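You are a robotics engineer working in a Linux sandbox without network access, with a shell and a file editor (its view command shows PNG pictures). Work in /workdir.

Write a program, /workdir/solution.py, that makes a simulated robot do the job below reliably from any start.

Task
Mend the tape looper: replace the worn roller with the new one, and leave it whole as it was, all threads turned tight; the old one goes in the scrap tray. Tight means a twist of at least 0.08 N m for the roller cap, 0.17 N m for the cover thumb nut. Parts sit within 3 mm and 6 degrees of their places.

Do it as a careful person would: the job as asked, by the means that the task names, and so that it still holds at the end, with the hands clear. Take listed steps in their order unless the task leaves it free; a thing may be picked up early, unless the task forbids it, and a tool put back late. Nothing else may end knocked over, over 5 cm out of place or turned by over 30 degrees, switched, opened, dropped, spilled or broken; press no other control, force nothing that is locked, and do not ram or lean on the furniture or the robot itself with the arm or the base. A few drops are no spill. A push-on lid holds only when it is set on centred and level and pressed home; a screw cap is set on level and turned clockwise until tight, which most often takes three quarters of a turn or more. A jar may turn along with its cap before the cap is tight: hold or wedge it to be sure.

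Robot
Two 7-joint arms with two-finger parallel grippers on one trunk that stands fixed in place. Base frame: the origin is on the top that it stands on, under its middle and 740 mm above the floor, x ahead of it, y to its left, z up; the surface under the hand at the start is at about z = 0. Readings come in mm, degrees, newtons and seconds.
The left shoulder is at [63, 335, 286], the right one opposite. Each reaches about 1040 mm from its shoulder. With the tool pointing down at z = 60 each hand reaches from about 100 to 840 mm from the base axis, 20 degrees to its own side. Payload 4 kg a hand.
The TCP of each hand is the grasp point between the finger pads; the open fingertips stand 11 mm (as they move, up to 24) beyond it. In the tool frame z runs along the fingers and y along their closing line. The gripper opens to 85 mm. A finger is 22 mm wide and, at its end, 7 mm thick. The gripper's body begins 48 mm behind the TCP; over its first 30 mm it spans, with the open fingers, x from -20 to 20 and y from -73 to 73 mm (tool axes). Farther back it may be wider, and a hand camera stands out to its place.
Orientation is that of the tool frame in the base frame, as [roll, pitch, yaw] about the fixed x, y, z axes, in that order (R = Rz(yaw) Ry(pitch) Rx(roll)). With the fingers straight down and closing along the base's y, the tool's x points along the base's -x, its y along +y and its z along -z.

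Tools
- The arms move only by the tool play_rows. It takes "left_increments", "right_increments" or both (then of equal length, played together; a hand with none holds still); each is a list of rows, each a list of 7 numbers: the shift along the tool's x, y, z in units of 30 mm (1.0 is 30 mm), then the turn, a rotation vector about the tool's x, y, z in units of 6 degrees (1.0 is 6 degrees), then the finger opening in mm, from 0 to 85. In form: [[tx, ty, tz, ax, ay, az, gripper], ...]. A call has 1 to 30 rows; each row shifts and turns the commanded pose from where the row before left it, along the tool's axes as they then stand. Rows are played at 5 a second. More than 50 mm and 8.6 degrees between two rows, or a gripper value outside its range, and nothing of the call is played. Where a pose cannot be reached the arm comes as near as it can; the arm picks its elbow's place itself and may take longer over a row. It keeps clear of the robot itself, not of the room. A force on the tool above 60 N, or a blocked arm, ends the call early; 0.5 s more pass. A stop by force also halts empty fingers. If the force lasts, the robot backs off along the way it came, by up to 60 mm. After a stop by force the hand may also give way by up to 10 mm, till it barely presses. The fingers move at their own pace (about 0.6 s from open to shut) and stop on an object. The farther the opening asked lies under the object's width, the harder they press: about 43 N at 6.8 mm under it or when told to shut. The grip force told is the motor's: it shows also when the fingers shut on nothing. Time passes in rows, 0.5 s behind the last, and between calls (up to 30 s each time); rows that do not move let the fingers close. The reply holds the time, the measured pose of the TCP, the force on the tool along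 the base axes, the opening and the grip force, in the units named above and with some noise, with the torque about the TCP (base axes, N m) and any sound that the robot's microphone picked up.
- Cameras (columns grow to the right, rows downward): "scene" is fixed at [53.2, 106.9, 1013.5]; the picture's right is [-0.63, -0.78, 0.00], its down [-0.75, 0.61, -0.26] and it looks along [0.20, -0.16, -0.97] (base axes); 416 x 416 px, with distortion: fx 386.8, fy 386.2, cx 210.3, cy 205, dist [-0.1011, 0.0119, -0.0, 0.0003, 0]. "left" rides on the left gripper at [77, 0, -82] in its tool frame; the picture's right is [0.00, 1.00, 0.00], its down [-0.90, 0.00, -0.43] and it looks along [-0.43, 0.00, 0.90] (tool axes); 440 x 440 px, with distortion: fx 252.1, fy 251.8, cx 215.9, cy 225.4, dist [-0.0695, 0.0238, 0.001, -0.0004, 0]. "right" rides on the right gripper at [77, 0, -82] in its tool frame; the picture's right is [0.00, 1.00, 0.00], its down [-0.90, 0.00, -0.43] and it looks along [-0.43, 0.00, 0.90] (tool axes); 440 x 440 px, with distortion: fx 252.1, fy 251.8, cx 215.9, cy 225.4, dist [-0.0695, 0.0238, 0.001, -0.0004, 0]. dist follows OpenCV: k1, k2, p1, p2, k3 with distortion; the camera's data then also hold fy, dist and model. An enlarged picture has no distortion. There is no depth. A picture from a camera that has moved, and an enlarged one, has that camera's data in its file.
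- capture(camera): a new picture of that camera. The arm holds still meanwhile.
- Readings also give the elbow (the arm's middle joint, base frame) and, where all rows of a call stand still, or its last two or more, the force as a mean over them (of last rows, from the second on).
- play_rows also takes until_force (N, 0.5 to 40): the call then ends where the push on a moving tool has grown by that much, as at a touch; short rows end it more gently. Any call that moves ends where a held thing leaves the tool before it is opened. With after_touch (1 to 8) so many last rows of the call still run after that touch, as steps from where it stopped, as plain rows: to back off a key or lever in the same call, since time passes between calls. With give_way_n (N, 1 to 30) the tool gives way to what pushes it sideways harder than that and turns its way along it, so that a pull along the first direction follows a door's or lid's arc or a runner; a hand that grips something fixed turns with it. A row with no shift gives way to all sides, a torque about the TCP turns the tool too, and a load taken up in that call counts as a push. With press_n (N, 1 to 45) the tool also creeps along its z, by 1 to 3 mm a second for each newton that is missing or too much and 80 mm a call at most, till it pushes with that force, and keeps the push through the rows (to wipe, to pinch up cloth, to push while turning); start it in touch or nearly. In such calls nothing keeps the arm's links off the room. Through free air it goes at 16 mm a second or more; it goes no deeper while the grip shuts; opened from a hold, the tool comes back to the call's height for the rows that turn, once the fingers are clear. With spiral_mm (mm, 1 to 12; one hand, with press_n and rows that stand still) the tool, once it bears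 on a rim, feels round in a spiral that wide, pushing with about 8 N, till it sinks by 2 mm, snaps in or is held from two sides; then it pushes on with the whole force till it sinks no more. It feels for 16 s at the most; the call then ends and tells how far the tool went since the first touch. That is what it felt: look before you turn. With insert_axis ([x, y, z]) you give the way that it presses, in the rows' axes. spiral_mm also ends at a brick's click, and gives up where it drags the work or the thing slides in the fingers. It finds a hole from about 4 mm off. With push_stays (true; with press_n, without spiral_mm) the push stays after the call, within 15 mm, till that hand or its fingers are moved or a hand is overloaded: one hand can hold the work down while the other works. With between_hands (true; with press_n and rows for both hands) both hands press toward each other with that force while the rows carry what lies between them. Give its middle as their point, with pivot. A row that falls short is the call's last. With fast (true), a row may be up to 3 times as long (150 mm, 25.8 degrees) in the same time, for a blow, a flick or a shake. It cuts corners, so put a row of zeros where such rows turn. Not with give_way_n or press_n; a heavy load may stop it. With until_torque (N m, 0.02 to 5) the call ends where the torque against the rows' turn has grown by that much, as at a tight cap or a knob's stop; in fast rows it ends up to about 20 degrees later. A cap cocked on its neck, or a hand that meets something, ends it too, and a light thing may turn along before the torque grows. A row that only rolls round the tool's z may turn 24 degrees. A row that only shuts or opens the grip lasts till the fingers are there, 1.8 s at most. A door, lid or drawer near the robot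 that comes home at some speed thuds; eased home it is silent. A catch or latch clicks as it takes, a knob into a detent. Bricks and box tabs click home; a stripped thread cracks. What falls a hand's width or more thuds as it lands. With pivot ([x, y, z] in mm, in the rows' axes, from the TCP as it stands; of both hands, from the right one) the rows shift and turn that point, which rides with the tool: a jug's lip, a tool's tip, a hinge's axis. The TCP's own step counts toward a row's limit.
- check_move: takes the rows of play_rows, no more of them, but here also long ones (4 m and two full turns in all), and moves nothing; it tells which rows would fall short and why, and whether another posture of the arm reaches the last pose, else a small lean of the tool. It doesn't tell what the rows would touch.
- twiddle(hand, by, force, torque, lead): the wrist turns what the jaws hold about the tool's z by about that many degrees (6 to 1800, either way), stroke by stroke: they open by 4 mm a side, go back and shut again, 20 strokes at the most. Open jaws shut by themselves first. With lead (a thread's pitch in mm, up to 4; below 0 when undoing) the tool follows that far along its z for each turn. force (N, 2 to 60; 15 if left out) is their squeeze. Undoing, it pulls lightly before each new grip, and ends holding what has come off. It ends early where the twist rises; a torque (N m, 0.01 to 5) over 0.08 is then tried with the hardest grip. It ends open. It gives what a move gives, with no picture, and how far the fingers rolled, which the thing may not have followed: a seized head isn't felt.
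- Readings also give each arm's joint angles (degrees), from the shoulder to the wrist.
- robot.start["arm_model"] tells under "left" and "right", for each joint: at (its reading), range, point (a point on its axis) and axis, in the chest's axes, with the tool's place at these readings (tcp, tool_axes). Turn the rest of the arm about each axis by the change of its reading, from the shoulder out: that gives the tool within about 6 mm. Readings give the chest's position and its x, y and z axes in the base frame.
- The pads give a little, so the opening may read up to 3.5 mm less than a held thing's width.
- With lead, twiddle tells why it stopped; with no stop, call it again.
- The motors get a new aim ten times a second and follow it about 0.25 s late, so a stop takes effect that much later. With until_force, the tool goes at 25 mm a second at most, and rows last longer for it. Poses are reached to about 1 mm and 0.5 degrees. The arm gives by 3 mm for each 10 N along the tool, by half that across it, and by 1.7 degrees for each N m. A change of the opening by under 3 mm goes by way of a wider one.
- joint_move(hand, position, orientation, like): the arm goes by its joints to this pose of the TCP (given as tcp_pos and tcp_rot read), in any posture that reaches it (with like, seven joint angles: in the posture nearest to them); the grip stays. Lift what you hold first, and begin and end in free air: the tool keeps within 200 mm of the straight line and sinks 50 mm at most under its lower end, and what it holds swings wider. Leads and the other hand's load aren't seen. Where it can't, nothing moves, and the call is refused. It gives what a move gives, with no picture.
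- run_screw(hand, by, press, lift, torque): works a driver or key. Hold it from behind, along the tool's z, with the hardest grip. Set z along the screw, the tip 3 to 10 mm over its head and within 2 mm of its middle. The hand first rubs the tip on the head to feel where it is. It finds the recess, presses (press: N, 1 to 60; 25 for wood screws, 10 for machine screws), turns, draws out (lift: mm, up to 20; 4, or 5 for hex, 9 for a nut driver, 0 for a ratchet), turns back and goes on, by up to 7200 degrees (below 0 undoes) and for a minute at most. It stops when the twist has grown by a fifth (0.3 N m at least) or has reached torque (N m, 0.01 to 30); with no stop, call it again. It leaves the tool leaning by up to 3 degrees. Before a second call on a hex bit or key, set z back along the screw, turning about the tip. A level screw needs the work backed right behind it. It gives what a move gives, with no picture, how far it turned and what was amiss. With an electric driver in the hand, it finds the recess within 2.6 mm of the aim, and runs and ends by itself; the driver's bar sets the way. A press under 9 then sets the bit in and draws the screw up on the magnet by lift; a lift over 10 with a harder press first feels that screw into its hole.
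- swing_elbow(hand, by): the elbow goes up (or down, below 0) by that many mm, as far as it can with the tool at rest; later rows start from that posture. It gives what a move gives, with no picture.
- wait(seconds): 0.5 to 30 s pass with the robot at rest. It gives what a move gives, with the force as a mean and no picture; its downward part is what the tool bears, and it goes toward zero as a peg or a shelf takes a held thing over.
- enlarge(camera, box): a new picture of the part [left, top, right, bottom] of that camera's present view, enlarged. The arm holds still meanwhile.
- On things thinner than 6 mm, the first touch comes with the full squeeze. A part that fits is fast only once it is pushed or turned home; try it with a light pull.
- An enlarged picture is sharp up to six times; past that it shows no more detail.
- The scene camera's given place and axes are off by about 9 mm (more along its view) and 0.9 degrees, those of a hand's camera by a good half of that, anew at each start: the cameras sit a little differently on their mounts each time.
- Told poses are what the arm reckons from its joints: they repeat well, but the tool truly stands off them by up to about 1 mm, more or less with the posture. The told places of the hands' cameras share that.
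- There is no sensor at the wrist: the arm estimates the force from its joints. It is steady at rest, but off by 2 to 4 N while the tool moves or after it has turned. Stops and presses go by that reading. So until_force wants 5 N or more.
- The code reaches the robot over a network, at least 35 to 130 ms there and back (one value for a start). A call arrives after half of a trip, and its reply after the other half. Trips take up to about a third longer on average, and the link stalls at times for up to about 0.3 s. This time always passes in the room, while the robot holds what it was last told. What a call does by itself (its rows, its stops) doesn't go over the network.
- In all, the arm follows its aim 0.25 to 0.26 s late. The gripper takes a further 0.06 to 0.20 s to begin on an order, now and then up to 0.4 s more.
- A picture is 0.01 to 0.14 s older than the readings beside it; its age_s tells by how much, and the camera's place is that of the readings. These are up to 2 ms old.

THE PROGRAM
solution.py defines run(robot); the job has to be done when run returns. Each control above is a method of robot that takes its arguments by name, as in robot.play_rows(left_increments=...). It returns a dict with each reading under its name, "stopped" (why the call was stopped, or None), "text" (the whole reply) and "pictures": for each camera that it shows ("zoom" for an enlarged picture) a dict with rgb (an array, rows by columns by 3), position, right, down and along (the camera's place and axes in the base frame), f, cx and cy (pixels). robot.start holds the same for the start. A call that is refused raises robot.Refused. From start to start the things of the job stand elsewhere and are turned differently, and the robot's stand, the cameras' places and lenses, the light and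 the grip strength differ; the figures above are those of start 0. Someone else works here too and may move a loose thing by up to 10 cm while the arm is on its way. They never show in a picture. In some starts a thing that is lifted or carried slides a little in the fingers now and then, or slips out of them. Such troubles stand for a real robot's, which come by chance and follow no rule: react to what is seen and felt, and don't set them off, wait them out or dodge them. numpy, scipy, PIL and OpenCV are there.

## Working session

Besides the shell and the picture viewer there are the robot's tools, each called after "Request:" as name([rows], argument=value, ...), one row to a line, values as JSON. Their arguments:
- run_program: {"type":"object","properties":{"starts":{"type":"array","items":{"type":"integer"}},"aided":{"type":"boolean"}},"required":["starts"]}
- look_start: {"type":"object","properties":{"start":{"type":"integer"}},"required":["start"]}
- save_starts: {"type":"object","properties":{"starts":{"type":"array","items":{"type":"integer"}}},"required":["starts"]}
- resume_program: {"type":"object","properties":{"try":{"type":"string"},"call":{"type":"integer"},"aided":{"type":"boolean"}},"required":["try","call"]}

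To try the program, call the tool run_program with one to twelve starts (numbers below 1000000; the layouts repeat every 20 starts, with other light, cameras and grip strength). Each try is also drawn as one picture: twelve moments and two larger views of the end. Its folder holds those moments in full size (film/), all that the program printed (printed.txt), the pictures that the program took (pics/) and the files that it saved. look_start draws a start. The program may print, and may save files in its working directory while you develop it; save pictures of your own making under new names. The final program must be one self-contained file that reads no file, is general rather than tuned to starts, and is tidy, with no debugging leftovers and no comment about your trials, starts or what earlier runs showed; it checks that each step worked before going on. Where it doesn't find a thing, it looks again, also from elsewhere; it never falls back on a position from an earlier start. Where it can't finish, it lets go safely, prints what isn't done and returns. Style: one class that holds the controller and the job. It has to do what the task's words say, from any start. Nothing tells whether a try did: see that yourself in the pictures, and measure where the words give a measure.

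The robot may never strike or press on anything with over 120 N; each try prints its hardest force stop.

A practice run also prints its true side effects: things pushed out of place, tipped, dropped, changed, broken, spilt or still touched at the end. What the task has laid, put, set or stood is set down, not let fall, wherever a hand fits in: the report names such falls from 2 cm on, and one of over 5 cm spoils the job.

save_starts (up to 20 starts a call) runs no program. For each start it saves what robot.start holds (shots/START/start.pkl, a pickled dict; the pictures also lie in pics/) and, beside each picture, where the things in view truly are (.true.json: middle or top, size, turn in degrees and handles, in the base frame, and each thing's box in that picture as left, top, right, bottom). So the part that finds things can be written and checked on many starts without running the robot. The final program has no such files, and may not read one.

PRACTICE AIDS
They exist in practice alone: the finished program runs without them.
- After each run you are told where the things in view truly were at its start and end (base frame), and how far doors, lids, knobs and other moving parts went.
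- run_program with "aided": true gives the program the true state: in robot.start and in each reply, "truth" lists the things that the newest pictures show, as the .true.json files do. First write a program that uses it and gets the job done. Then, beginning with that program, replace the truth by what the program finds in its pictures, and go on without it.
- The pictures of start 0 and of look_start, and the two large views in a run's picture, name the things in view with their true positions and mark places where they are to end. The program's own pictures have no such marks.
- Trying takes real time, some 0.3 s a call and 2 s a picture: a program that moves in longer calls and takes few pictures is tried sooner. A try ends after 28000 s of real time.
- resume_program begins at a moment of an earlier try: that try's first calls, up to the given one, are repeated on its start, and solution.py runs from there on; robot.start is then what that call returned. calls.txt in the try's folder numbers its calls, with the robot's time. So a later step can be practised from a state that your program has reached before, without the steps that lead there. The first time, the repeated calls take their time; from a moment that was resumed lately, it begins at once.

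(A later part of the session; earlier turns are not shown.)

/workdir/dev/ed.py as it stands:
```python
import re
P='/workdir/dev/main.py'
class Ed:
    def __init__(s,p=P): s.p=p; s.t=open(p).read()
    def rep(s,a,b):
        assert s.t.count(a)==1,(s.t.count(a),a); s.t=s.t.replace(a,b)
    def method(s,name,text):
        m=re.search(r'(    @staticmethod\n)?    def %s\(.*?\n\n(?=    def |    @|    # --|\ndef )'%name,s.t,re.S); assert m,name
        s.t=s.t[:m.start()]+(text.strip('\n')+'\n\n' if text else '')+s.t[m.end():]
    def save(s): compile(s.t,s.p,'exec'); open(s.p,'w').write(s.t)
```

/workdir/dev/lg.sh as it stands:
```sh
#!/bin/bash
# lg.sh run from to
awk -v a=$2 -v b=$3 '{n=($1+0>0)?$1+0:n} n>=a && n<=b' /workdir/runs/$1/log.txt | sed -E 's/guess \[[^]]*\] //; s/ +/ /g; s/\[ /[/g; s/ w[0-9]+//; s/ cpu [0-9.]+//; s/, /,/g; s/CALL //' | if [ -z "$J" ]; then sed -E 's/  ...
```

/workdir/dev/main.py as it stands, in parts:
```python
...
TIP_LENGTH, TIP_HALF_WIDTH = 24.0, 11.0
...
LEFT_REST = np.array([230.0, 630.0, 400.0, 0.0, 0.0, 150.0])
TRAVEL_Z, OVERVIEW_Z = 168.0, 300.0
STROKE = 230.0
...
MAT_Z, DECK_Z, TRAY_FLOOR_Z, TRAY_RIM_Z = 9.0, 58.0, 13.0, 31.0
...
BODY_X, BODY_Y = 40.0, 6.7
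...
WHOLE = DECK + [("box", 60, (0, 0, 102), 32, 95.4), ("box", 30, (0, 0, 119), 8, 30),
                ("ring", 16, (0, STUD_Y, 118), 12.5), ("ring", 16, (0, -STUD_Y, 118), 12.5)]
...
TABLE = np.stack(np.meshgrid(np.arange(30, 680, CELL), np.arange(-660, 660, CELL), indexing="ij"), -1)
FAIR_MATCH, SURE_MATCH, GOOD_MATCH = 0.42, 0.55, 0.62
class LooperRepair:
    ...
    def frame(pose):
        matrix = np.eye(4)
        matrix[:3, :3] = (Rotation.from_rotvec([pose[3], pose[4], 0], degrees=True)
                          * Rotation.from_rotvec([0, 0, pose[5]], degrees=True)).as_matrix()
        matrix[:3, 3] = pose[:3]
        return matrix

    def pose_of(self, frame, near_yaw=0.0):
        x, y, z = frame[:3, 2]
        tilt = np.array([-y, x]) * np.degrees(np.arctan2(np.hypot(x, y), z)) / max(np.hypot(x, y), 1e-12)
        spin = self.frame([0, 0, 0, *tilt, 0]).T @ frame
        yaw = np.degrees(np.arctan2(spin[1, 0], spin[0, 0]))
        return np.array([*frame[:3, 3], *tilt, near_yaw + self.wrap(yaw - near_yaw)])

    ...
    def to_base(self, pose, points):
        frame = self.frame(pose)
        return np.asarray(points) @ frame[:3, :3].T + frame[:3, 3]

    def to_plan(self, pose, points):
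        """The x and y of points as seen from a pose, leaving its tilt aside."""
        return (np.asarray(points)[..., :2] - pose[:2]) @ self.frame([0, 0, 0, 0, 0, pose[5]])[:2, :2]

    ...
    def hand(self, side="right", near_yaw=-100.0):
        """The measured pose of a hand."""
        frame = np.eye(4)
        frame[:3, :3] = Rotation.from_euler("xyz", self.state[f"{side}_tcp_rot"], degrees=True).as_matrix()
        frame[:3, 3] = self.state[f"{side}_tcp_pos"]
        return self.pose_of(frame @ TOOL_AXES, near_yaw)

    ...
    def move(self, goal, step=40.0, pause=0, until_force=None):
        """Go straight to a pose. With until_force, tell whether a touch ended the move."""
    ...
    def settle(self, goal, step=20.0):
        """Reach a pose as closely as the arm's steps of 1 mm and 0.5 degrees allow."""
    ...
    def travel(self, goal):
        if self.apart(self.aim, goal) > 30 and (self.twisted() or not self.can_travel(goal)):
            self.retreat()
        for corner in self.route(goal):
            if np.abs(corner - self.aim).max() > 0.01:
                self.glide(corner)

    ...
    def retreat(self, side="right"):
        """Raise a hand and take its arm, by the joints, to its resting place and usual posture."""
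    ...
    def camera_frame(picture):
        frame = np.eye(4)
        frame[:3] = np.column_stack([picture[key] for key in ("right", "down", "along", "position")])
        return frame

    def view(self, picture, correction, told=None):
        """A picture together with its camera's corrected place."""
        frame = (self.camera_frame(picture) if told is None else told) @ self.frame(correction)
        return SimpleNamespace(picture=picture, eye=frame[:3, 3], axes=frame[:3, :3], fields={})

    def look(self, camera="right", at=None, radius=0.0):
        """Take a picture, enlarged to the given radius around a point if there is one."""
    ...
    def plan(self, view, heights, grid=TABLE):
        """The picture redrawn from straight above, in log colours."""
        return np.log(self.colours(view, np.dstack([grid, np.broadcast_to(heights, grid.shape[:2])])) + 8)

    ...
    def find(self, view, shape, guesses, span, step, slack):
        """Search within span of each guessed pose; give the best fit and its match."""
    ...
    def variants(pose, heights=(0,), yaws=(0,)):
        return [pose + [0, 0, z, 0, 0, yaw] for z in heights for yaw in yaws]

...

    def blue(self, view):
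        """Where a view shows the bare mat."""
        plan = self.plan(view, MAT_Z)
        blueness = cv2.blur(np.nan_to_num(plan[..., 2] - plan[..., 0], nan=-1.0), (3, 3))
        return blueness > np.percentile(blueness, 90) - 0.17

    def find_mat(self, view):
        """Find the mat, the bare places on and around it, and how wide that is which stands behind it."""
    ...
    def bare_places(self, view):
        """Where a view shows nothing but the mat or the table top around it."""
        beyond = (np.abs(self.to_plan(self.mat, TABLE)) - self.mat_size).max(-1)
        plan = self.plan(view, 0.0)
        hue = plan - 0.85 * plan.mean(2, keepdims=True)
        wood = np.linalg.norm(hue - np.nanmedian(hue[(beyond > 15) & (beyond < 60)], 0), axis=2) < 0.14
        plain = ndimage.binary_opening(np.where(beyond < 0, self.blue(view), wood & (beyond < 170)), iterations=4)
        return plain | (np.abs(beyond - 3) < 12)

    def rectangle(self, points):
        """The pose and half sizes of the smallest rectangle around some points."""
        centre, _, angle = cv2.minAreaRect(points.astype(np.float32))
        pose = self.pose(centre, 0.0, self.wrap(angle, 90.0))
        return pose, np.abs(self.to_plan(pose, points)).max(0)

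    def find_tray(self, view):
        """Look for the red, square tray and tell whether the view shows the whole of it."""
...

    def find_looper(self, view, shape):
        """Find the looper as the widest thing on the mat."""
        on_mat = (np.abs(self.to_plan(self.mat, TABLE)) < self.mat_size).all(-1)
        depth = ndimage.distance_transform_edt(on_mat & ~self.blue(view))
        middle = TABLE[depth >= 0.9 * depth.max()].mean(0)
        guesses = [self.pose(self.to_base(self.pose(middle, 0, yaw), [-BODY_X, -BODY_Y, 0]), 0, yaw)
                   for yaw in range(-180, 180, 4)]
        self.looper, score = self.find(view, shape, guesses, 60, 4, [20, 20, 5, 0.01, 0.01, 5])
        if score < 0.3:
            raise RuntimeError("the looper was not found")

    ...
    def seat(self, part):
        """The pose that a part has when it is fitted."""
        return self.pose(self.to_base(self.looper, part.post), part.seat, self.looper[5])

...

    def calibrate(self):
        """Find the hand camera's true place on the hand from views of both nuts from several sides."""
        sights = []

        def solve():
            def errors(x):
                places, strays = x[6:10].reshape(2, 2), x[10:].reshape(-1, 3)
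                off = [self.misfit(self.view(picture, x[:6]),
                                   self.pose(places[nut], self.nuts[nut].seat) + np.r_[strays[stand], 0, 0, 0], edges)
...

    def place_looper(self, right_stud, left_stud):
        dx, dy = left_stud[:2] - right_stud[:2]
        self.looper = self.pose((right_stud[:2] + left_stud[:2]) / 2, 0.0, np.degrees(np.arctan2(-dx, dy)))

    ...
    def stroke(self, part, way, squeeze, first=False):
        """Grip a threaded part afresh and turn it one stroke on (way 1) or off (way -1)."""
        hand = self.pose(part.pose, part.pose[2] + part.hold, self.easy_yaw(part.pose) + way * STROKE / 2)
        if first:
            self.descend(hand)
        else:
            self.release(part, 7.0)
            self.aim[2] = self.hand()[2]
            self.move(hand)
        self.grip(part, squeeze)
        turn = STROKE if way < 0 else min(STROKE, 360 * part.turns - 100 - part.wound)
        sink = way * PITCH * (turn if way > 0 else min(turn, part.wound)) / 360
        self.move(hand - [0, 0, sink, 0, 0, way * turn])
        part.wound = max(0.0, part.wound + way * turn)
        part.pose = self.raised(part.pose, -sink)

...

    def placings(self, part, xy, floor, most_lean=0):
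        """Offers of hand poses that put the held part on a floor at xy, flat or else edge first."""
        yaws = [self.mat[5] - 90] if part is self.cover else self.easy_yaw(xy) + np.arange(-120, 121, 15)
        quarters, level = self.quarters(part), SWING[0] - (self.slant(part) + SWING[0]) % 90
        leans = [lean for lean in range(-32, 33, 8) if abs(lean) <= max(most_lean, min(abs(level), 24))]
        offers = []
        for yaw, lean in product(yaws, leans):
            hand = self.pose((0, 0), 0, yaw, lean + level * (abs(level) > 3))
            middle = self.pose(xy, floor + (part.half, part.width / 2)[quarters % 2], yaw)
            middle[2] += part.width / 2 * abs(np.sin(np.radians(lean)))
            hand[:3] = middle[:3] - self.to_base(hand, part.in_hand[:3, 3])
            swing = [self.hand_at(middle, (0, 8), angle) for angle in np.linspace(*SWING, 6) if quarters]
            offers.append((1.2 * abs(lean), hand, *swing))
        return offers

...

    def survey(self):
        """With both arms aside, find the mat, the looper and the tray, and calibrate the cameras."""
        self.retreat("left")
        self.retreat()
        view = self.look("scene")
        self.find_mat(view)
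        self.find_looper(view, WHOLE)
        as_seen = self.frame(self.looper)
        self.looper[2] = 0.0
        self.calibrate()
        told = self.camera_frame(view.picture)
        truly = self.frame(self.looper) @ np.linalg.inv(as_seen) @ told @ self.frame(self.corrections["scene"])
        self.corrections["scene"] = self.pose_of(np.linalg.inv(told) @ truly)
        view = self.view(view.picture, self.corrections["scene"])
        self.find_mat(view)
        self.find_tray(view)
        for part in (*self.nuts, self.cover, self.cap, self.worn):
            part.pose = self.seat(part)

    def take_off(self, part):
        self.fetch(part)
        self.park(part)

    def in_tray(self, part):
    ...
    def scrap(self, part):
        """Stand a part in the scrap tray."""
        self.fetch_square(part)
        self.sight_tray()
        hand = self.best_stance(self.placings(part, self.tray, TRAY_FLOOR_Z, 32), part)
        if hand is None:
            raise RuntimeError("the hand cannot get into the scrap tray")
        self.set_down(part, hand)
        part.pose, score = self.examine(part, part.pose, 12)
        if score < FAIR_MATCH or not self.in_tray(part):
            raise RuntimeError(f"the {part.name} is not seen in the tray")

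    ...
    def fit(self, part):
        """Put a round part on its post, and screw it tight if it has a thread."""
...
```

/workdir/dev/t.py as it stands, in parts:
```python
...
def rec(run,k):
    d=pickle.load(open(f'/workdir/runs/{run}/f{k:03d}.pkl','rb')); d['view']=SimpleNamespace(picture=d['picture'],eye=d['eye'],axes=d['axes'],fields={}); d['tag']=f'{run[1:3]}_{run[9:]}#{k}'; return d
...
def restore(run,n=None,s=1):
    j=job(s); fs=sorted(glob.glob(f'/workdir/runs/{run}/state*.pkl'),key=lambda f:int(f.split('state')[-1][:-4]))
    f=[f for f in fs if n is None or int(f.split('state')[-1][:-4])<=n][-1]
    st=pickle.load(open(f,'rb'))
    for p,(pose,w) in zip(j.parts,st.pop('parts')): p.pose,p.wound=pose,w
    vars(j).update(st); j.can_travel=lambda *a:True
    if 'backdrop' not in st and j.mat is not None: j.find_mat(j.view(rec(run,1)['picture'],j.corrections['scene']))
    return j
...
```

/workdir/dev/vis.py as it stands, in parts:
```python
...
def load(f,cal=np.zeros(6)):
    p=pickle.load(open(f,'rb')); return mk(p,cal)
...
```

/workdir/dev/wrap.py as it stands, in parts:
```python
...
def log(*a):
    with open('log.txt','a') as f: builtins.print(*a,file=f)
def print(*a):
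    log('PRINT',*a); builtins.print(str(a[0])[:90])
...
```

```bash
cd /workdir; cat > dev/t_bare.py <<'EOF'
from t import *
ims=[]
for run in sys.argv[1:]:
    j=restore(run,80); d=rec(run,1); v=j.view(d['picture'],j.corrections['scene']); j.find_mat(v); print(run,j.mat[[0,1,5]].round(),j.mat_size.round())
    im=np.nan_to_num(np.exp(j.plan(v,0.0))-8).clip(0,255).astype(np.uint8)
    im[~j.bare]=im[~j.bare]//3+np.uint8([90,0,90])
    ims.append(im[::-1,::-1])
while len(ims)%3: ims.append(0*ims[0])
cv2.imwrite('/tmp/m.png',np.vstack([np.hstack(ims[i:i+3]) for i in range(0,len(ims),3)])[...,::-1])
EOF
python3 dev/t_bare.py 014_start{23,31,20,22,28,30}; grep -c CHECK runs/014_start{23,31}/log.txt
```

```text
014_start23 [293.  81.   0.] [162. 396.]
014_start31 [337. 110.   1.] [169. 333.]
014_start20 [340.  29.   0.] [161. 395.]
014_start22 [340. -23.   0.] [161. 395.]
014_start28 [338. -72.   0.] [160. 396.]
014_start30 [290.  31.   0.] [162. 395.]
runs/014_start23/log.txt:0
runs/014_start31/log.txt:0
```

View /tmp/m.png

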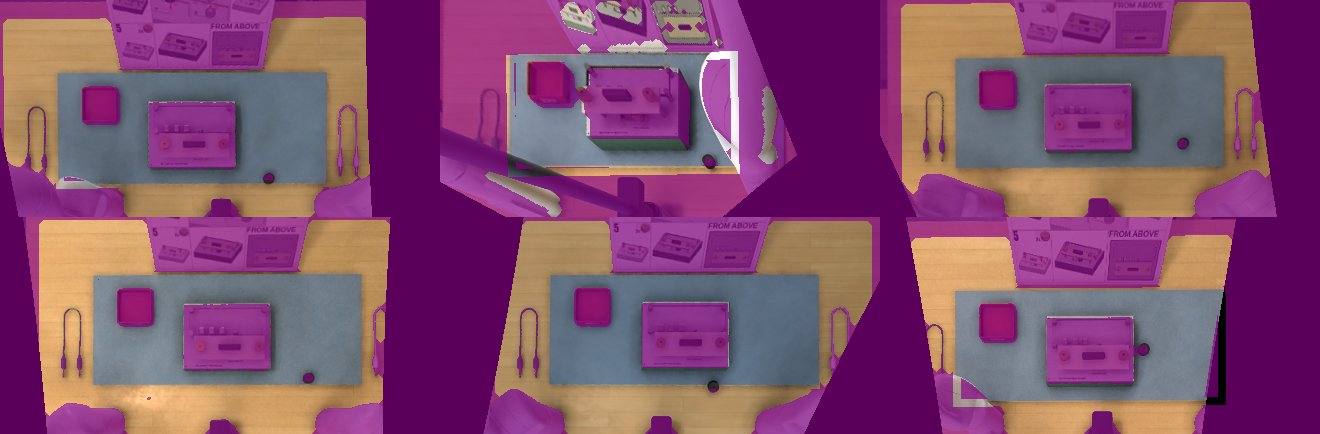

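```bash
cd /workdir; W=190 dev/lg.sh 014_start23 88 101 | grep -v FIND | cut -c1-190; grep "EXAM right thumb" runs/014_start23/log.txt; python3 - <<'EOF'
import json,glob
for f in sorted(glob.glob('/workdir/runs/014_*/pics/000_scene.json'))+[f'/workdir/shots/{s}/pics/000_scene.json' for s in range(20)]:
    try: d=json.load(open(f)); print(f.split('/')[3][-2:],[round(x) for x in d['position']],round(d['f']),end='; ')
    except Exception as e: print(e)
EOF
```

```text
88 take_off/fetch/unscrew/stroke/move t 194.8 [221.1 -4.5 131.2 -0. 0.1 29.6] F [-4.7,3.3,3.2] Tz -0.26 g 23.9 14.0 
89 take_off/fetch/unscrew/grip/fingers t 195.7 [221.2 -4.4 131.2 -0.3 0.2 29.9] F [-4.8,5.0,3.4] Tz -0.23 g 23.9 34.8 
90 take_off/fetch/unscrew/move until_force=7 t 197.1 [220.3 -3. 137.5 -0.1 0.2 29.8] F [0.2,-1.0,0.4] Tz -0.06 g 23.9 35.6 
91 take_off/fetch/move until_force=10 t 198.6 [220.6 -3.6 152. -0.1 0.2 29.8] F [0.5,0.6,-0.2] Tz 0.07 g 23.9 35.5 
92 take_off/park/rise/glide/move t 199.5 [220.7 -4. 164. -0.2 0.1 29.8] F [-0.5,1.9,-4.1] Tz 0.18 g 23.9 35.5 
PRINT Setback: there is no room to put the right thumb nut down.
94 back_off/rise/glide/move t 202.6 [220.4 -3.9 167.8 -0.1 0.2 29.8] F [0.3,-0.1,-0.2] Tz 0.07 g 23.9 35.0 
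95 take_off/park/rise/glide/move t 203.5 [220.3 -3.9 167.7 -0.1 0.2 29.8] F [0.1,0.2,-0.2] Tz 0.08 g 23.9 35.6 
PRINT Setback: there is no room to put the right thumb nut down.
97 back_off/rise/glide/move t 206.6 [220.3 -3.9 167.7 -0.1 0.2 29.8] F [0.7,1.4,-0.9] Tz 0.03 g 23.9 35.2 
98 take_off/park/rise/glide/move t 207.5 [220.3 -3.9 167.7 -0.1 0.2 29.8] F [1.0,1.7,-1.3] Tz 0.02 g 23.9 35.2 
PRINT Setback: there is no room to put the right thumb nut down.
100 back_off/rise/glide/move t 210.6 [220.3 -3.9 167.7 -0.1 0.2 29.8] F [1.8,1.9,-1.3] Tz 0.08 g 23.9 35.4 
101 take_off/park/rise/glide/move t 211.6 [220.3 -3.9 167.7 -0.1 0.2 29.8] F [1.0,1.7,-1.5] Tz 0.11 g 23.9 35.5 
PRINT Setback: there is no room to put the right thumb nut down.
40 EXAM right thumb nut right [220.73  -3.84 110.04   0.19   0.03  -0.  ] 0.85
20 [-6, -35, 995] 398; 21 [94, 117, 1010] 400; 22 [104, -11, 1034] 430; 23 [15, 54, 1069] 426; 26 [70, 307, 963] 368; 28 [-4, 43, 1015] 457; 30 [-102, 74, 953] 506; 31 [-283, -436, 622] 470; 35 [-9, -45, 1005] 393; 36 [-41, 16, 988] 408; 39 [-86, 25, 1339] 506; 46 [-181, 187, 1270] 506; 0 [53, 107, 1014] 387; 1 [102, 32, 1016] 400; 2 [87, 146, 1013] 345; 3 [-51, 44, 1026] 369; 4 [27, 164, 962] 427; 5 [-32, 221, 943] 382; 6 [111, 346, 962] 370; 7 [-50, 204, 956] 383; 8 [77, -159, 1025] 359; 9 [64, -178, 999] 339; 10 [85, -68, 991] 410; 11 [-103, 247, 1338] 506; 12 [9, -48, 989] 408; 13 [-68, 98, 960] 379; 14 [50, -92, 985] 405; 15 [107, -5, 1057] 354; 16 [-53, 119, 1000] 451; 17 [21, 84, 987] 400; 18 [66, -59, 1026] 376; 19 [58, 102, 984] 390; 
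```

Request:
save_starts(starts=[1000,1001,1002,1003,1004,1005,1006,1007,1008,1009,1010,1011,1012,1013,1014,1015,1016,1017,1018,1019])

```text
shots/1000: start.pkl, pics/000_scene.true.json, pics/000_right.true.json, pics/000_left.true.json
shots/1001: start.pkl, pics/000_scene.true.json, pics/000_right.true.json, pics/000_left.true.json
shots/1002: start.pkl, pics/000_scene.true.json, pics/000_right.true.json, pics/000_left.true.json
shots/1003: start.pkl, pics/000_scene.true.json, pics/000_right.true.json, pics/000_left.true.json
shots/1004: start.pkl, pics/000_scene.true.json, pics/000_right.true.json, pics/000_left.true.json
shots/1005: start.pkl, pics/000_scene.true.json, pics/000_right.true.json, pics/000_left.true.json
shots/1006: start.pkl, pics/000_scene.true.json, pics/000_right.true.json, pics/000_left.true.json
shots/1007: start.pkl, pics/000_scene.true.json, pics/000_right.true.json, pics/000_left.true.json
shots/1008: start.pkl, pics/000_scene.true.json, pics/000_right.true.json, pics/000_left.true.json
shots/1009: start.pkl, pics/000_scene.true.json, pics/000_right.true.json, pics/000_left.true.json
shots/1010: start.pkl, pics/000_scene.true.json, pics/000_right.true.json, pics/000_left.true.json
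shots/1011: start.pkl, pics/000_scene.true.json, pics/000_right.true.json, pics/000_left.true.json
shots/1012: start.pkl, pics/000_scene.true.json, pics/000_right.true.json, pics/000_left.true.json
shots/1013: start.pkl, pics/000_scene.true.json, pics/000_right.true.json, pics/000_left.true.json
shots/1014: start.pkl, pics/000_scene.true.json, pics/000_right.true.json, pics/000_left.true.json
shots/1015: start.pkl, pics/000_scene.true.json, pics/000_right.true.json, pics/000_left.true.json
shots/1016: start.pkl, pics/000_scene.true.json, pics/000_right.true.json, pics/000_left.true.json
shots/1017: start.pkl, pics/000_scene.true.json, pics/000_right.true.json, pics/000_left.true.json
shots/1018: start.pkl, pics/000_scene.true.json, pics/000_right.true.json, pics/000_left.true.json
shots/1019: start.pkl, pics/000_scene.true.json, pics/000_right.true.json, pics/000_left.true.json
```

```bash
cd /workdir; W=190 J=1 dev/lg.sh 014_start23 41 89 | grep "stroke.*move" | sed 's/take_off.fetch.unscrew.//' | cut -c1-150; python3 - <<'EOF'
import json,glob
for f in [f'/workdir/shots/{s}/pics/000_scene.json' for s in range(1000,1020)]:
    d=json.load(open(f)); print(f.split('/')[3][-2:],[round(x) for x in d['position']],round(d['f']),end='; ')
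EOF
```

```text
42 stroke/descend/settle/move t 82.6 [220.7 -4.2 153.1 0. 0.1 -200.6] F [4.6,-5.2,-6.1] Tz 0.15 g 35.1 0.0 J [46,21,-23,115,11,46,-95] 
43 stroke/descend/settle/move t 83.6 [220.7 -4.6 150.9 0. 0.1 -200.5] F [4.1,-5.7,-6.4] Tz 0.12 g 35.1 0.1 J [46,21,-23,115,11,46,-95] 
44 stroke/descend/settle/move t 84.5 [220.7 -3.3 151. 0. 0.1 -200.5] F [3.4,-6.0,-4.1] Tz 0.22 g 35.1 0.0 J [46,22,-23,115,11,46,-96] 
45 stroke/descend/move until_force=9 t 86.1 [220.6 -3.4 128.8 0. 0.1 -200.5] F [0.5,0.8,-3.1] Tz -0.03 g 35.1 0.2 J [47,24,-22,116,13,42,-97] 
46 stroke/descend/settle/move t 87.0 [220.8 -3.3 129.1 0. 0.1 -200.5] F [1.0,2.0,-2.2] Tz -0.05 g 35.1 0.0 J [47,24,-22,116,13,42,-97] 
48 stroke/move t 92.8 [220.3 -5.5 129.7 -0.3 -0.1 29.5] F [-6.7,0.5,6.7] Tz -0.27 g 24.4 35.5 J [17,70,-100,116,68,90,75] 
50 stroke/move t 97.6 [220.5 -3.2 130.6 0.4 -0.1 -200.8] F [-0.6,0.8,-2.9] Tz 0.03 g 32.3 0.0 J [106,31,60,119,-36,50,-46] 
52 stroke/move t 102.2 [220.8 -5. 131. -0.4 0.1 29.4] F [-3.5,2.8,5.7] Tz -0.21 g 24.4 16.6 J [16,53,-82,115,57,70,88] 
54 stroke/move t 107.1 [220.2 -2.8 131. 0. -0.2 -200.4] F [0.5,1.4,-2.6] Tz -0.08 g 31.6 0.0 J [115,43,80,119,-49,63,-31] 
56 stroke/move t 111.5 [221. -5.4 130.4 -0.2 -0.1 29.6] F [-6.0,3.6,-0.3] Tz -0.14 g 24.8 16.5 J [15,55,-85,116,59,72,85] 
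58 stroke/move t 116.9 [221. -3.4 133.4 0. 0.1 -200.8] F [-0.7,1.0,-1.8] Tz -0.09 g 32.1 0.1 J [114,43,80,118,-49,63,-32] 
60 stroke/move t 121.3 [221.2 -5.1 133.8 -0.1 -0.2 29.6] F [-7.3,0.3,2.3] Tz -0.37 g 23.9 16.7 J [15,55,-86,115,59,72,86] 
62 stroke/move t 126.7 [220.7 -2.4 132.1 0.1 -0.3 -200.6] F [0.2,0.4,-4.0] Tz 0.02 g 31.6 0.2 J [115,43,80,118,-49,63,-31] 
64 stroke/move t 131.4 [221.1 -5.3 131.7 -0. -0.1 29.8] F [-4.9,1.2,0.9] Tz -0.14 g 24.8 15.9 J [15,55,-85,116,59,72,86] 
66 stroke/move t 137.0 [220.4 -3. 133.7 0.2 -0.2 -200.4] F [0.7,0.9,-1.4] Tz 0.13 g 31.6 0.0 J [115,43,80,118,-49,63,-32] 
68 stroke/move t 141.4 [220.4 -5.6 133.8 -0.1 0.2 29.7] F [-10.9,0.6,0.6] Tz -0.35 g 23.9 15.9 J [15,55,-86,115,58,72,86] 
70 stroke/move t 146.8 [220.2 -2.5 133.8 0.1 -0.1 -200.8] F [-0.4,0.6,-2.8] Tz -0.1 g 31.6 0.0 J [115,43,80,118,-49,63,-32] 
72 stroke/move t 151.2 [221.1 -5.1 135.4 -0.1 -0. 29.6] F [-6.9,0.5,0.2] Tz -0.41 g 24.4 16.3 J [15,55,-86,115,58,72,86] 
74 stroke/move t 156.9 [220.2 -2.6 133.1 0.3 -0.2 -200.5] F [0.4,0.5,-2.2] Tz 0.09 g 31.6 0.1 J [115,43,80,119,-49,63,-31] 
76 stroke/move t 161.5 [221.4 -4.9 133. -0.1 -0.2 29.7] F [-7.1,0.5,2.4] Tz -0.16 g 24.8 17.3 J [15,55,-85,115,59,72,86] 
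78 stroke/move t 166.7 [220.5 -3.2 135.5 0.4 -0.1 -200.6] F [-0.1,0.8,-2.2] Tz 0.05 g 32.1 0.0 J [115,43,80,118,-49,63,-31] 
80 stroke/move t 171.3 [220.9 -5.2 135.4 0.1 -0.2 29.8] F [-5.4,1.4,2.8] Tz -0.25 g 23.9 16.2 J [15,55,-86,115,59,72,86] 
82 stroke/move t 176.8 [220.5 -3.2 136.2 0.1 -0.1 -200.5] F [0.5,0.6,-3.1] Tz 0.15 g 31.6 0.0 J [115,42,80,118,-48,63,-32] 
84 stroke/move t 181.2 [221.6 -4. 138.6 0.1 -0.2 29.5] F [-3.3,2.5,5.5] Tz -0.28 g 24.4 16.5 J [15,54,-86,115,58,73,86] 
86 stroke/move t 189.4 [221. -2.9 131.5 0. -0. -200.5] F [-0.4,0.2,-1.1] Tz 0.12 g 31.6 0.0 J [43,25,-28,116,16,43,-101] 
88 stroke/move t 194.8 [221.1 -4.5 131.2 -0. 0.1 29.6] F [-4.7,3.3,3.2] Tz -0.26 g 23.9 14.0 J [17,71,-100,115,68,91,76] 
00 [-95, -22, 1336] 506; 01 [-49, -273, 1296] 506; 02 [-171, -71, 1321] 506; 03 [-21, 78, 1077] 460; 04 [-46, 98, 947] 428; 05 [-112, -294, 864] 414; 06 [-229, -373, 618] 428; 07 [-15, 54, 989] 378; 08 [104, 5, 1057] 428; 09 [29, -138, 996] 372; 10 [52, 207, 994] 388; 11 [-5, -39, 1004] 375; 12 [67, -268, 985] 413; 13 [9, -19, 991] 428; 14 [80, 92, 999] 415; 15 [-60, -73, 1007] 427; 16 [-15, 199, 992] 469; 17 [-116, -296, 863] 403; 18 [56, 32, 1028] 368; 19 [-88, -303, 1263] 506; 
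```

```bash
cd /workdir; W=190 dev/lg.sh 014_start23 70 88 | sed 's/take_off.fetch.unscrew.stroke.//' | awk '{print $1,$2,$5,$6,$7,$12,$13}' | paste - - ; python3 - <<'EOF'
import re,glob,numpy as np
z=[]
for f in glob.glob('/workdir/runs/01[34]*/log.txt'):
    for l in open(f):
        if 'unscrew/grip/fingers' in l:
            v=float(re.search(r'w\d+ \[([^]]*)\]',l).group(1).split()[2]); z.append(v-135.8 if v>125 else v-112.45)
print(len(z),np.percentile(z,[0,2,10,50,90,98,100]).round(1))
EOF
```

```text
70 move [220.2 -2.5 133.8 [-0.4,0.6,-2.8] Tz	71 grip/fingers [219.9 -4.3 133.8 [-1.4,-2.0,-1.7] Tz
72 move [221.1 -5.1 135.4 [-6.9,0.5,0.2] Tz	73 release/fingers [221.2 -4.8 135.7 F [-4.4,8.5,4.5]
74 move [220.2 -2.6 133.1 [0.4,0.5,-2.2] Tz	75 grip/fingers [220.4 -4.5 133.2 [-1.2,-1.6,-0.7] Tz
76 move [221.4 -4.9 133. [-7.1,0.5,2.4] Tz	77 release/fingers [221.6 -4.6 133.3 [-3.5,9.2,4.4] Tz
78 move [220.5 -3.2 135.5 [-0.1,0.8,-2.2] Tz	79 grip/fingers [219.8 -4.4 135.4 [-0.8,-0.9,-0.2] Tz
80 move [220.9 -5.2 135.4 [-5.4,1.4,2.8] Tz	81 release/fingers [221. -5. 135.5 [-3.1,8.1,2.4] Tz
82 move [220.5 -3.2 136.2 [0.5,0.6,-3.1] Tz	83 grip/fingers [220.1 -4.3 135.9 [-1.7,-1.3,0.2] Tz
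84 move [221.6 -4. 138.6 [-3.3,2.5,5.5] Tz	85 release/fingers [221.8 -2.8 140.1 [-3.8,8.5,4.3] Tz
86 move [221. -2.9 131.5 [-0.4,0.2,-1.1] Tz	87 grip/fingers [220.8 -4.4 130.9 [0.0,-2.6,-1.0] Tz
88 move [221.1 -4.5 131.2 [-4.7,3.3,3.2] Tz	
69 [-4.6 -1.9 -0.5  0.3  2.   2.6  3.6]
```

```bash
cd /workdir; cat > /tmp/e.py <<'EOF'
import sys; sys.path.insert(0,'dev')
from ed import *
e=Ed()
e.rep('''            self.aim[2] = self.hand()[2]
            self.move(hand)
''','''            self.aim[2] = (self.aim[2] + self.hand()[2]) / 2
            self.move(hand)
            if abs(self.hand()[2] - hand[2]) > 1.6:
                self.settle(hand)
''')
e.rep('''        leans = [lean for lean in range(-32, 33, 8) if abs(lean) <= max(most_lean, min(abs(level), 24))]
''','')
e.rep("def placings(self, part, xy, floor, most_lean=0):","def placings(self, part, xy, floor, leans=(0,)):")
e.rep("at xy, flat or else edge first.","at xy, flat or leaning as given.")
e.rep("TRAY_FLOOR_Z, 32), part)","TRAY_FLOOR_Z, range(-32, 33, 8)), part)")
e.rep('''            swing = [self.hand_at''','''            tips = self.to_base(hand, [(x, 0, -TIP_LENGTH) for x in (-TIP_HALF_WIDTH, TIP_HALF_WIDTH)])
            hand[2] += max(0.0, floor + 1 - tips[:, 2].min())
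            swing = [self.hand_at''')
e.rep('''TRAVEL_Z, OVERVIEW_Z''','''LOOKOUTS = np.array([(420, -280, 430, 0, 0, -180), (330, 120, 410, 0, 0, -180)], float)
TRAVEL_Z, OVERVIEW_Z''')
e.method("blue",'''
    def blue(self, view):
        """Where a view shows the bare mat."""
        blueness = ndimage.convolve(self.plan(view, MAT_Z) @ [-1, 0, 1], np.full((3, 3), 1 / 9))
        return ndimage.binary_opening(blueness > np.nanpercentile(blueness, 90) - 0.17, iterations=3)
''')
e.method("find_mat",'''
    def find_mat(self, views):
        """Find the mat, the bare places on and around it, and how wide that is which stands behind it."""
        labels, _ = ndimage.label(np.any([self.blue(view) for view in views], 0))
        if not labels.any():
            raise RuntimeError("the mat was not found")
        self.mat, self.mat_size = self.rectangle(TABLE[labels == 1 + np.bincount(labels.ravel())[1:].argmax()])
        self.bare = np.any([self.bare_places(view) for view in views], 0)
        x, y = self.to_plan(self.mat, TABLE[~self.bare]).T
        taken = y[(np.abs(x - self.mat_size[0] - 35) < 10) & (np.abs(y) < 300)]
        right, left = taken.min(initial=0), taken.max(initial=0)
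        behind = self.pose(self.to_base(self.mat, [self.mat_size[0] + 150, (left + right) / 2, 0]), 0, self.mat[5])
        self.backdrop = [(behind, (half, (left - right) / 2 + 20), top) for half, top in ((142, 60), (115, 265))]
''')
e.rep("return plain | (np.abs(beyond - 3) < 12)","return ndimage.binary_erosion(plain | (np.abs(beyond - 2) < 13))")
e.method("find_looper",'''
    def find_looper(self, views):
        """Find the looper as the widest thing on the mat."""
        on_mat = (np.abs(self.to_plan(self.mat, TABLE)) < self.mat_size).all(-1)
        depth = ndimage.distance_transform_edt(on_mat & ~self.bare)
        middle = TABLE[depth >= 0.9 * depth.max()].mean(0)
        guesses = [self.pose(self.to_base(self.pose(middle, 0, yaw), [-BODY_X, -BODY_Y, 0]), 0, yaw)
                   for yaw in range(-180, 180, 4)]
        fits = [self.find(view, WHOLE, guesses, 60, 4, [20, 20, 10, 0.01, 0.01, 5]) for view in views]
        pose, score = max(fits, key=lambda fit: fit[1])
        if score < 0.3:
            raise RuntimeError("the looper was not found")
        self.looper = self.pose(pose, 0.0, pose[5])
''')
e.rep("def calibrate(self):","def calibrate_hand(self):")
e.rep('''    def place_looper(self''','''    def calibrate_scene(self, picture):
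        """Correct the scene camera's place by where it shows the looper, if it shows it well."""
        guesses = self.variants(self.looper, (-15, 0, 15), (-2, 0, 2))
        pose, score = self.find(self.view(picture, np.zeros(6)), WHOLE, guesses, 70, 3.5, [20, 20, 10, 0.01, 0.01, 5])
        if score > FAIR_MATCH:
            told = self.camera_frame(picture)
            truly = self.frame(self.looper) @ np.linalg.inv(self.frame(pose)) @ told
            self.corrections["scene"] = self.pose_of(np.linalg.inv(told) @ truly)

    def place_looper(self''')
e.method("survey",'''
    def survey(self):
        """Find the mat, the looper and the tray from several viewpoints, and calibrate the cameras."""
        self.retreat("left")
        self.retreat()
        pictures = [("scene", self.look("scene").picture)]
        for lookout in LOOKOUTS:
            self.travel(lookout)
            pictures.append(("right", self.look().picture))

        def views():
            return [self.view(picture, self.corrections[camera]) for camera, picture in pictures]

        self.find_mat(views())
        self.find_looper(views())
        self.calibrate_hand()
        self.calibrate_scene(pictures[0][1])
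        self.find_mat(views())
        for view in views():
            self.find_tray(view)
        for part in (*self.nuts, self.cover, self.cap, self.worn):
            part.pose = self.seat(part)
''')
e.save()
e=Ed('/workdir/dev/t.py'); e.rep("j.find_mat(j.view(rec(run,1)['picture'],j.corrections['scene']))","j.find_mat([j.view(rec(run,1)['picture'],j.corrections['scene'])])"); e.save()
EOF
python3 /tmp/e.py; cat > dev/t_bare.py <<'EOF'
from t import *
ims=[]
for run in sys.argv[1:]:
    j=restore(run,80); vs=[j.view(rec(run,k)['picture'],j.corrections[c]) for k,c in((1,'scene'),(2,'right'),(3,'right'))]
    j.find_mat(vs); print(run,j.mat[[0,1,5]].round(1),j.mat_size.round(),j.backdrop[0][1][1].round(),[round(rec(run,k)['score'],2) for k in (1,2,3)],[j.find_tray(v) and j.tray[:2].round() for v in vs])
    for v,b in zip(vs+vs[:1],[j.bare_places(v) for v in vs]+[j.bare]):
        im=np.nan_to_num(np.exp(j.plan(v,0.0))-8).clip(0,255).astype(np.uint8)
        im[~b]=im[~b]//3+np.uint8([90,0,90]); ims.append(cv2.resize(im[::-1,::-1],None,fx=.7,fy=.7,interpolation=cv2.INTER_AREA))
cv2.imwrite('/tmp/m.png',np.vstack([np.hstack(ims[i:i+4]) for i in range(0,len(ims),4)])[...,::-1])
EOF
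(cat dev/main.py dev/wrap.py; echo "STOP_AT='take_off'") > solution.py; python3 -c "import solution"
```

```text
(no output)
```

Request:
run_program(starts=[31,1006,1005,1017,1002,1012], aided=true)

```text
start 31: the program ran to its end; ended at 65 s after 40 calls; force stops 0; side effects: none; picture: runs/016_start31/film.png
truly, at the start (base frame, mm): new roller middle [182.0, -155.0, 17.0], turned -56.0 degrees; roller cover middle [270.0, 24.0, 109.0], turned -90.0 degrees; cover thumb nut middle [270.0, 102.0, 110.0], turned -90.0 degrees; cover thumb nut middle [270.0, -55.0, 110.0], turned -90.0 degrees; worn roller middle [265.0, 5.0, 75.0], turned -90.0 degrees; scrap tray top [405.0, 300.0, 13.0], turned -90.0 degrees; tape looper middle [310.0, 30.0, 61.0], turned -90.0 degrees; repair project board middle [340.0, 30.0, 5.0], turned -90.0 degrees; scrap tray middle [405.0, 300.0, 20.0], turned -90.0 degrees; tape looper leaflet middle [613.0, 30.0, 133.0], turned -90.0 degrees
truly, at the end (base frame, mm): new roller middle [182.0, -155.0, 17.0], turned -56.0 degrees; roller cover middle [270.0, 24.0, 109.0], turned -90.0 degrees; cover thumb nut middle [270.0, 102.0, 110.0], turned -90.0 degrees; worn roller middle [265.0, 5.0, 75.0], turned -90.0 degrees; scrap tray top [405.0, 300.0, 13.0], turned -90.0 degrees; tape looper middle [310.0, 30.0, 61.0], turned -90.0 degrees; repair project board middle [340.0, 30.0, 5.0], turned -90.0 degrees

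start 1006: the program ran to its end; ended at 85 s after 53 calls; force stops 0; side effects: none; picture: runs/016_start1006/film.png
truly, at the start (base frame, mm): new roller middle [289.0, -159.0, 17.0], turned -144.0 degrees; roller cover middle [270.0, 73.0, 109.0], turned -90.0 degrees; cover thumb nut middle [270.0, 152.0, 110.0], turned -90.0 degrees; cover thumb nut middle [270.0, -5.0, 110.0], turned -90.0 degrees; worn roller middle [265.0, 55.0, 75.0], turned -90.0 degrees; scrap tray top [405.0, 350.0, 13.0], turned -90.0 degrees; scrap tray middle [405.0, 350.0, 20.0], turned -90.0 degrees; tape looper middle [310.0, 80.0, 61.0], turned -90.0 degrees; repair project board middle [340.0, 80.0, 5.0], turned -90.0 degrees; tape looper leaflet middle [617.0, 72.0, 133.0], turned -89.0 degrees
truly, at the end (base frame, mm): new roller middle [289.0, -159.0, 17.0], turned -144.0 degrees; roller cover middle [270.0, 73.0, 109.0], turned -90.0 degrees; cover thumb nut middle [270.0, 152.0, 110.0], turned -90.0 degrees; cover thumb nut middle [270.0, -5.0, 110.0], turned -90.0 degrees; worn roller middle [265.0, 55.0, 75.0], turned -90.0 degrees; scrap tray top [405.0, 350.0, 13.0], turned -90.0 degrees; tape looper middle [310.0, 80.0, 61.0], turned -90.0 degrees; repair project board middle [340.0, 80.0, 5.0], turned -90.0 degrees; tape looper leaflet middle [617.0, 72.0, 133.0], turned -89.0 degrees
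Setback: the looper was not found.

start 1005: the program ran to its end; ended at 66 s after 40 calls; force stops 0; side effects: none; picture: runs/016_start1005/film.png
truly, at the start (base frame, mm): new roller middle [299.0, -225.0, 17.0], turned -49.0 degrees; roller cover middle [220.0, -27.0, 109.0], turned -90.0 degrees; cover thumb nut middle [220.0, 52.0, 110.0], turned -90.0 degrees; cover thumb nut middle [220.0, -105.0, 110.0], turned -90.0 degrees; scrap tray top [355.0, 250.0, 13.0], turned -90.0 degrees; tape looper leaflet middle [563.0, -20.0, 133.0], turned -90.0 degrees; scrap tray middle [355.0, 250.0, 20.0], turned -90.0 degrees; tape looper middle [260.0, -20.0, 61.0], turned -90.0 degrees; repair project board middle [290.0, -20.0, 5.0], turned -90.0 degrees
truly, at the end (base frame, mm): new roller middle [299.0, -225.0, 17.0], turned -49.0 degrees; roller cover middle [220.0, -27.0, 109.0], turned -90.0 degrees; cover thumb nut middle [220.0, 52.0, 110.0], turned -90.0 degrees; cover thumb nut middle [220.0, -105.0, 110.0], turned -90.0 degrees; scrap tray top [355.0, 250.0, 13.0], turned -90.0 degrees; tape looper middle [260.0, -20.0, 61.0], turned -90.0 degrees; repair project board middle [290.0, -20.0, 5.0], turned -90.0 degrees; tape looper leaflet middle [563.0, -20.0, 133.0], turned -90.0 degrees

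start 1017: the program ran to its end; ended at 68 s after 40 calls; force stops 0; side effects: none; picture: runs/016_start1017/film.png
truly, at the start (base frame, mm): new roller middle [263.0, -211.0, 17.0], turned -17.0 degrees; roller cover middle [220.0, -26.0, 109.0], turned -90.0 degrees; cover thumb nut middle [220.0, 52.0, 110.0], turned -90.0 degrees; cover thumb nut middle [220.0, -105.0, 110.0], turned -90.0 degrees; scrap tray top [355.0, 250.0, 13.0], turned -90.0 degrees; scrap tray middle [355.0, 250.0, 20.0], turned -90.0 degrees; tape looper leaflet middle [563.0, -20.0, 133.0], turned -90.0 degrees; tape looper middle [260.0, -20.0, 61.0], turned -90.0 degrees; repair project board middle [290.0, -20.0, 5.0], turned -90.0 degrees
truly, at the end (base frame, mm): new roller middle [263.0, -211.0, 17.0], turned -17.0 degrees; roller cover middle [220.0, -26.0, 109.0], turned -90.0 degrees; cover thumb nut middle [220.0, 52.0, 110.0], turned -90.0 degrees; cover thumb nut middle [220.0, -105.0, 110.0], turned -90.0 degrees; worn roller middle [215.0, -45.0, 75.0], turned -90.0 degrees; scrap tray top [355.0, 250.0, 13.0], turned -90.0 degrees; tape looper middle [260.0, -20.0, 61.0], turned -90.0 degrees; repair project board middle [290.0, -20.0, 5.0], turned -90.0 degrees; tape looper leaflet middle [563.0, -20.0, 133.0], turned -90.0 degrees

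start 1002: the program ran to its end; ended at 67 s after 41 calls; force stops 0; side effects: none; picture: runs/016_start1002/film.png
truly, at the start (base frame, mm): new roller middle [194.0, -261.0, 17.0], turned -152.0 degrees; roller cover middle [270.0, -27.0, 109.0], turned -90.0 degrees; cover thumb nut middle [270.0, 52.0, 110.0], turned -90.0 degrees; cover thumb nut middle [270.0, -105.0, 110.0], turned -90.0 degrees; scrap tray top [405.0, 250.0, 13.0], turned -90.0 degrees; tape looper leaflet middle [613.0, -20.0, 133.0], turned -90.0 degrees; scrap tray middle [405.0, 250.0, 20.0], turned -90.0 degrees; tape looper middle [310.0, -20.0, 61.0], turned -90.0 degrees; repair project board middle [340.0, -20.0, 5.0], turned -90.0 degrees
truly, at the end (base frame, mm): new roller middle [194.0, -261.0, 17.0], turned -152.0 degrees; roller cover middle [270.0, -27.0, 109.0], turned -90.0 degrees; cover thumb nut middle [270.0, 52.0, 110.0], turned -90.0 degrees; cover thumb nut middle [270.0, -105.0, 110.0], turned -90.0 degrees; scrap tray top [405.0, 250.0, 13.0], turned -90.0 degrees; tape looper middle [310.0, -20.0, 61.0], turned -90.0 degrees; repair project board middle [340.0, -20.0, 5.0], turned -90.0 degrees

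start 1012: the program ran to its end; ended at 74 s after 50 calls; force stops 0; side effects: none; picture: runs/016_start1012/film.png
truly, at the start (base frame, mm): new roller middle [281.0, -227.0, 17.0], turned 160.0 degrees; roller cover middle [220.0, -27.0, 109.0], turned -90.0 degrees; cover thumb nut middle [220.0, 52.0, 110.0], turned -90.0 degrees; cover thumb nut middle [220.0, -105.0, 110.0], turned -90.0 degrees; scrap tray top [355.0, 250.0, 13.0], turned -90.0 degrees; tape looper leaflet middle [563.0, -20.0, 133.0], turned -90.0 degrees; scrap tray middle [355.0, 250.0, 20.0], turned -90.0 degrees; tape looper middle [260.0, -20.0, 61.0], turned -90.0 degrees; repair project board middle [290.0, -20.0, 5.0], turned -90.0 degrees
truly, at the end (base frame, mm): new roller middle [351.0, -253.0, 17.0], turned 160.0 degrees; roller cover middle [220.0, -27.0, 109.0], turned -90.0 degrees; cover thumb nut middle [220.0, 52.0, 110.0], turned -90.0 degrees; cover thumb nut middle [220.0, -105.0, 110.0], turned -90.0 degrees; scrap tray top [355.0, 250.0, 13.0], turned -90.0 degrees; repair project board middle [290.0, -20.0, 5.0], turned -90.0 degrees; tape looper middle [260.0, -20.0, 61.0], turned -90.0 degrees; tape looper leaflet middle [563.0, -20.0, 133.0], turned -90.0 degrees
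```

```bash
cd /workdir; python3 dev/t_bare.py 016_start{31,1006,1005,1017,1002,1012}; grep "find_looper\|calibrate_scene" runs/016_start1006/log.txt | sed -E 's/ +/ /g' | cut -c1-150
```

```text
016_start31 [339.3  35.9   0.8] [167. 404.] 239.0 [np.float64(0.43), np.float64(0.4), np.float64(0.56)] [False, False, array([405., 298.])]
016_start1006 [337.5 162.3   1.8] [172. 498.] 319.0 [np.float64(0.15), np.float64(0.0), np.float64(0.12)] [False, False, array([404., 346.])]
016_start1005 [291.5 -17.3   0.3] [162. 398.] 239.0 [np.float64(0.58), np.float64(0.41), np.float64(0.49)] [array([351., 250.]), False, array([356., 251.])]
016_start1017 [291. -18.   0.] [162. 396.] 236.0 [np.float64(0.57), np.float64(0.39), np.float64(0.49)] [array([349., 242.]), False, array([356., 250.])]
016_start1002 [340.5 -21.    0. ] [161. 396.] 239.0 [np.float64(0.62), np.float64(0.41), np.float64(0.54)] [array([400., 248.]), False, array([406., 250.])]
016_start1012 [292.  -20.7  -0.3] [162. 396.] 239.0 [np.float64(0.67), np.float64(0.36), np.float64(0.54)] [array([355., 244.]), False, array([358., 248.])]
5 FIND 1 find_looper WHOLE 90 guess [370.5 571.5 0. ] -> [ 315.76 591.3 -1.35 -0. -0. -102.42] score 0.15 cpu 2.0 
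8 FIND 2 find_looper WHOLE 90 guess [370.5 571.5 0. ] -> [ 310.52 511.51 0. 0. 0. -180. ] score 0.00 cpu 1.9 
11 FIND 3 find_looper WHOLE 90 guess [370.5 571.5 0. ] -> [263.29 558.79 7.82 -0. 0. -0.18] score 0.12 cpu 2.0 
18 FIND 4 find_looper WHOLE 90 guess [365.5 101.2 0. ] -> [269.51 60.14 -2.02 -0. 0. 0.75] score 0.42 cpu 1.7 [('roller', [265.0, 55.0, 75.0], 0)]
21 FIND 5 find_looper WHOLE 90 guess [365.5 101.2 0. ] -> [269.68 77.89 4.94 -0. -0. -0.06] score 0.33 cpu 1.6 [(' cover', [270.0, 73.0, 109.0], 0)]
24 FIND 6 find_looper WHOLE 90 guess [365.5 101.2 0. ] -> [268.81 76.25 4.02 -0. 0. 0.18] score 0.64 cpu 1.8 [(' cover', [270.0, 73.0, 109.0], 0)]
18 FIND 17 calibrate_scene WHOLE 9 guess [269.4 73. -15. ] -> [268.88 59.87 -1.42 -0. 0. 0.96] score 0.42 cpu 0.4 [('roller', [265.0, 55.0, 75.0], 0)]
```

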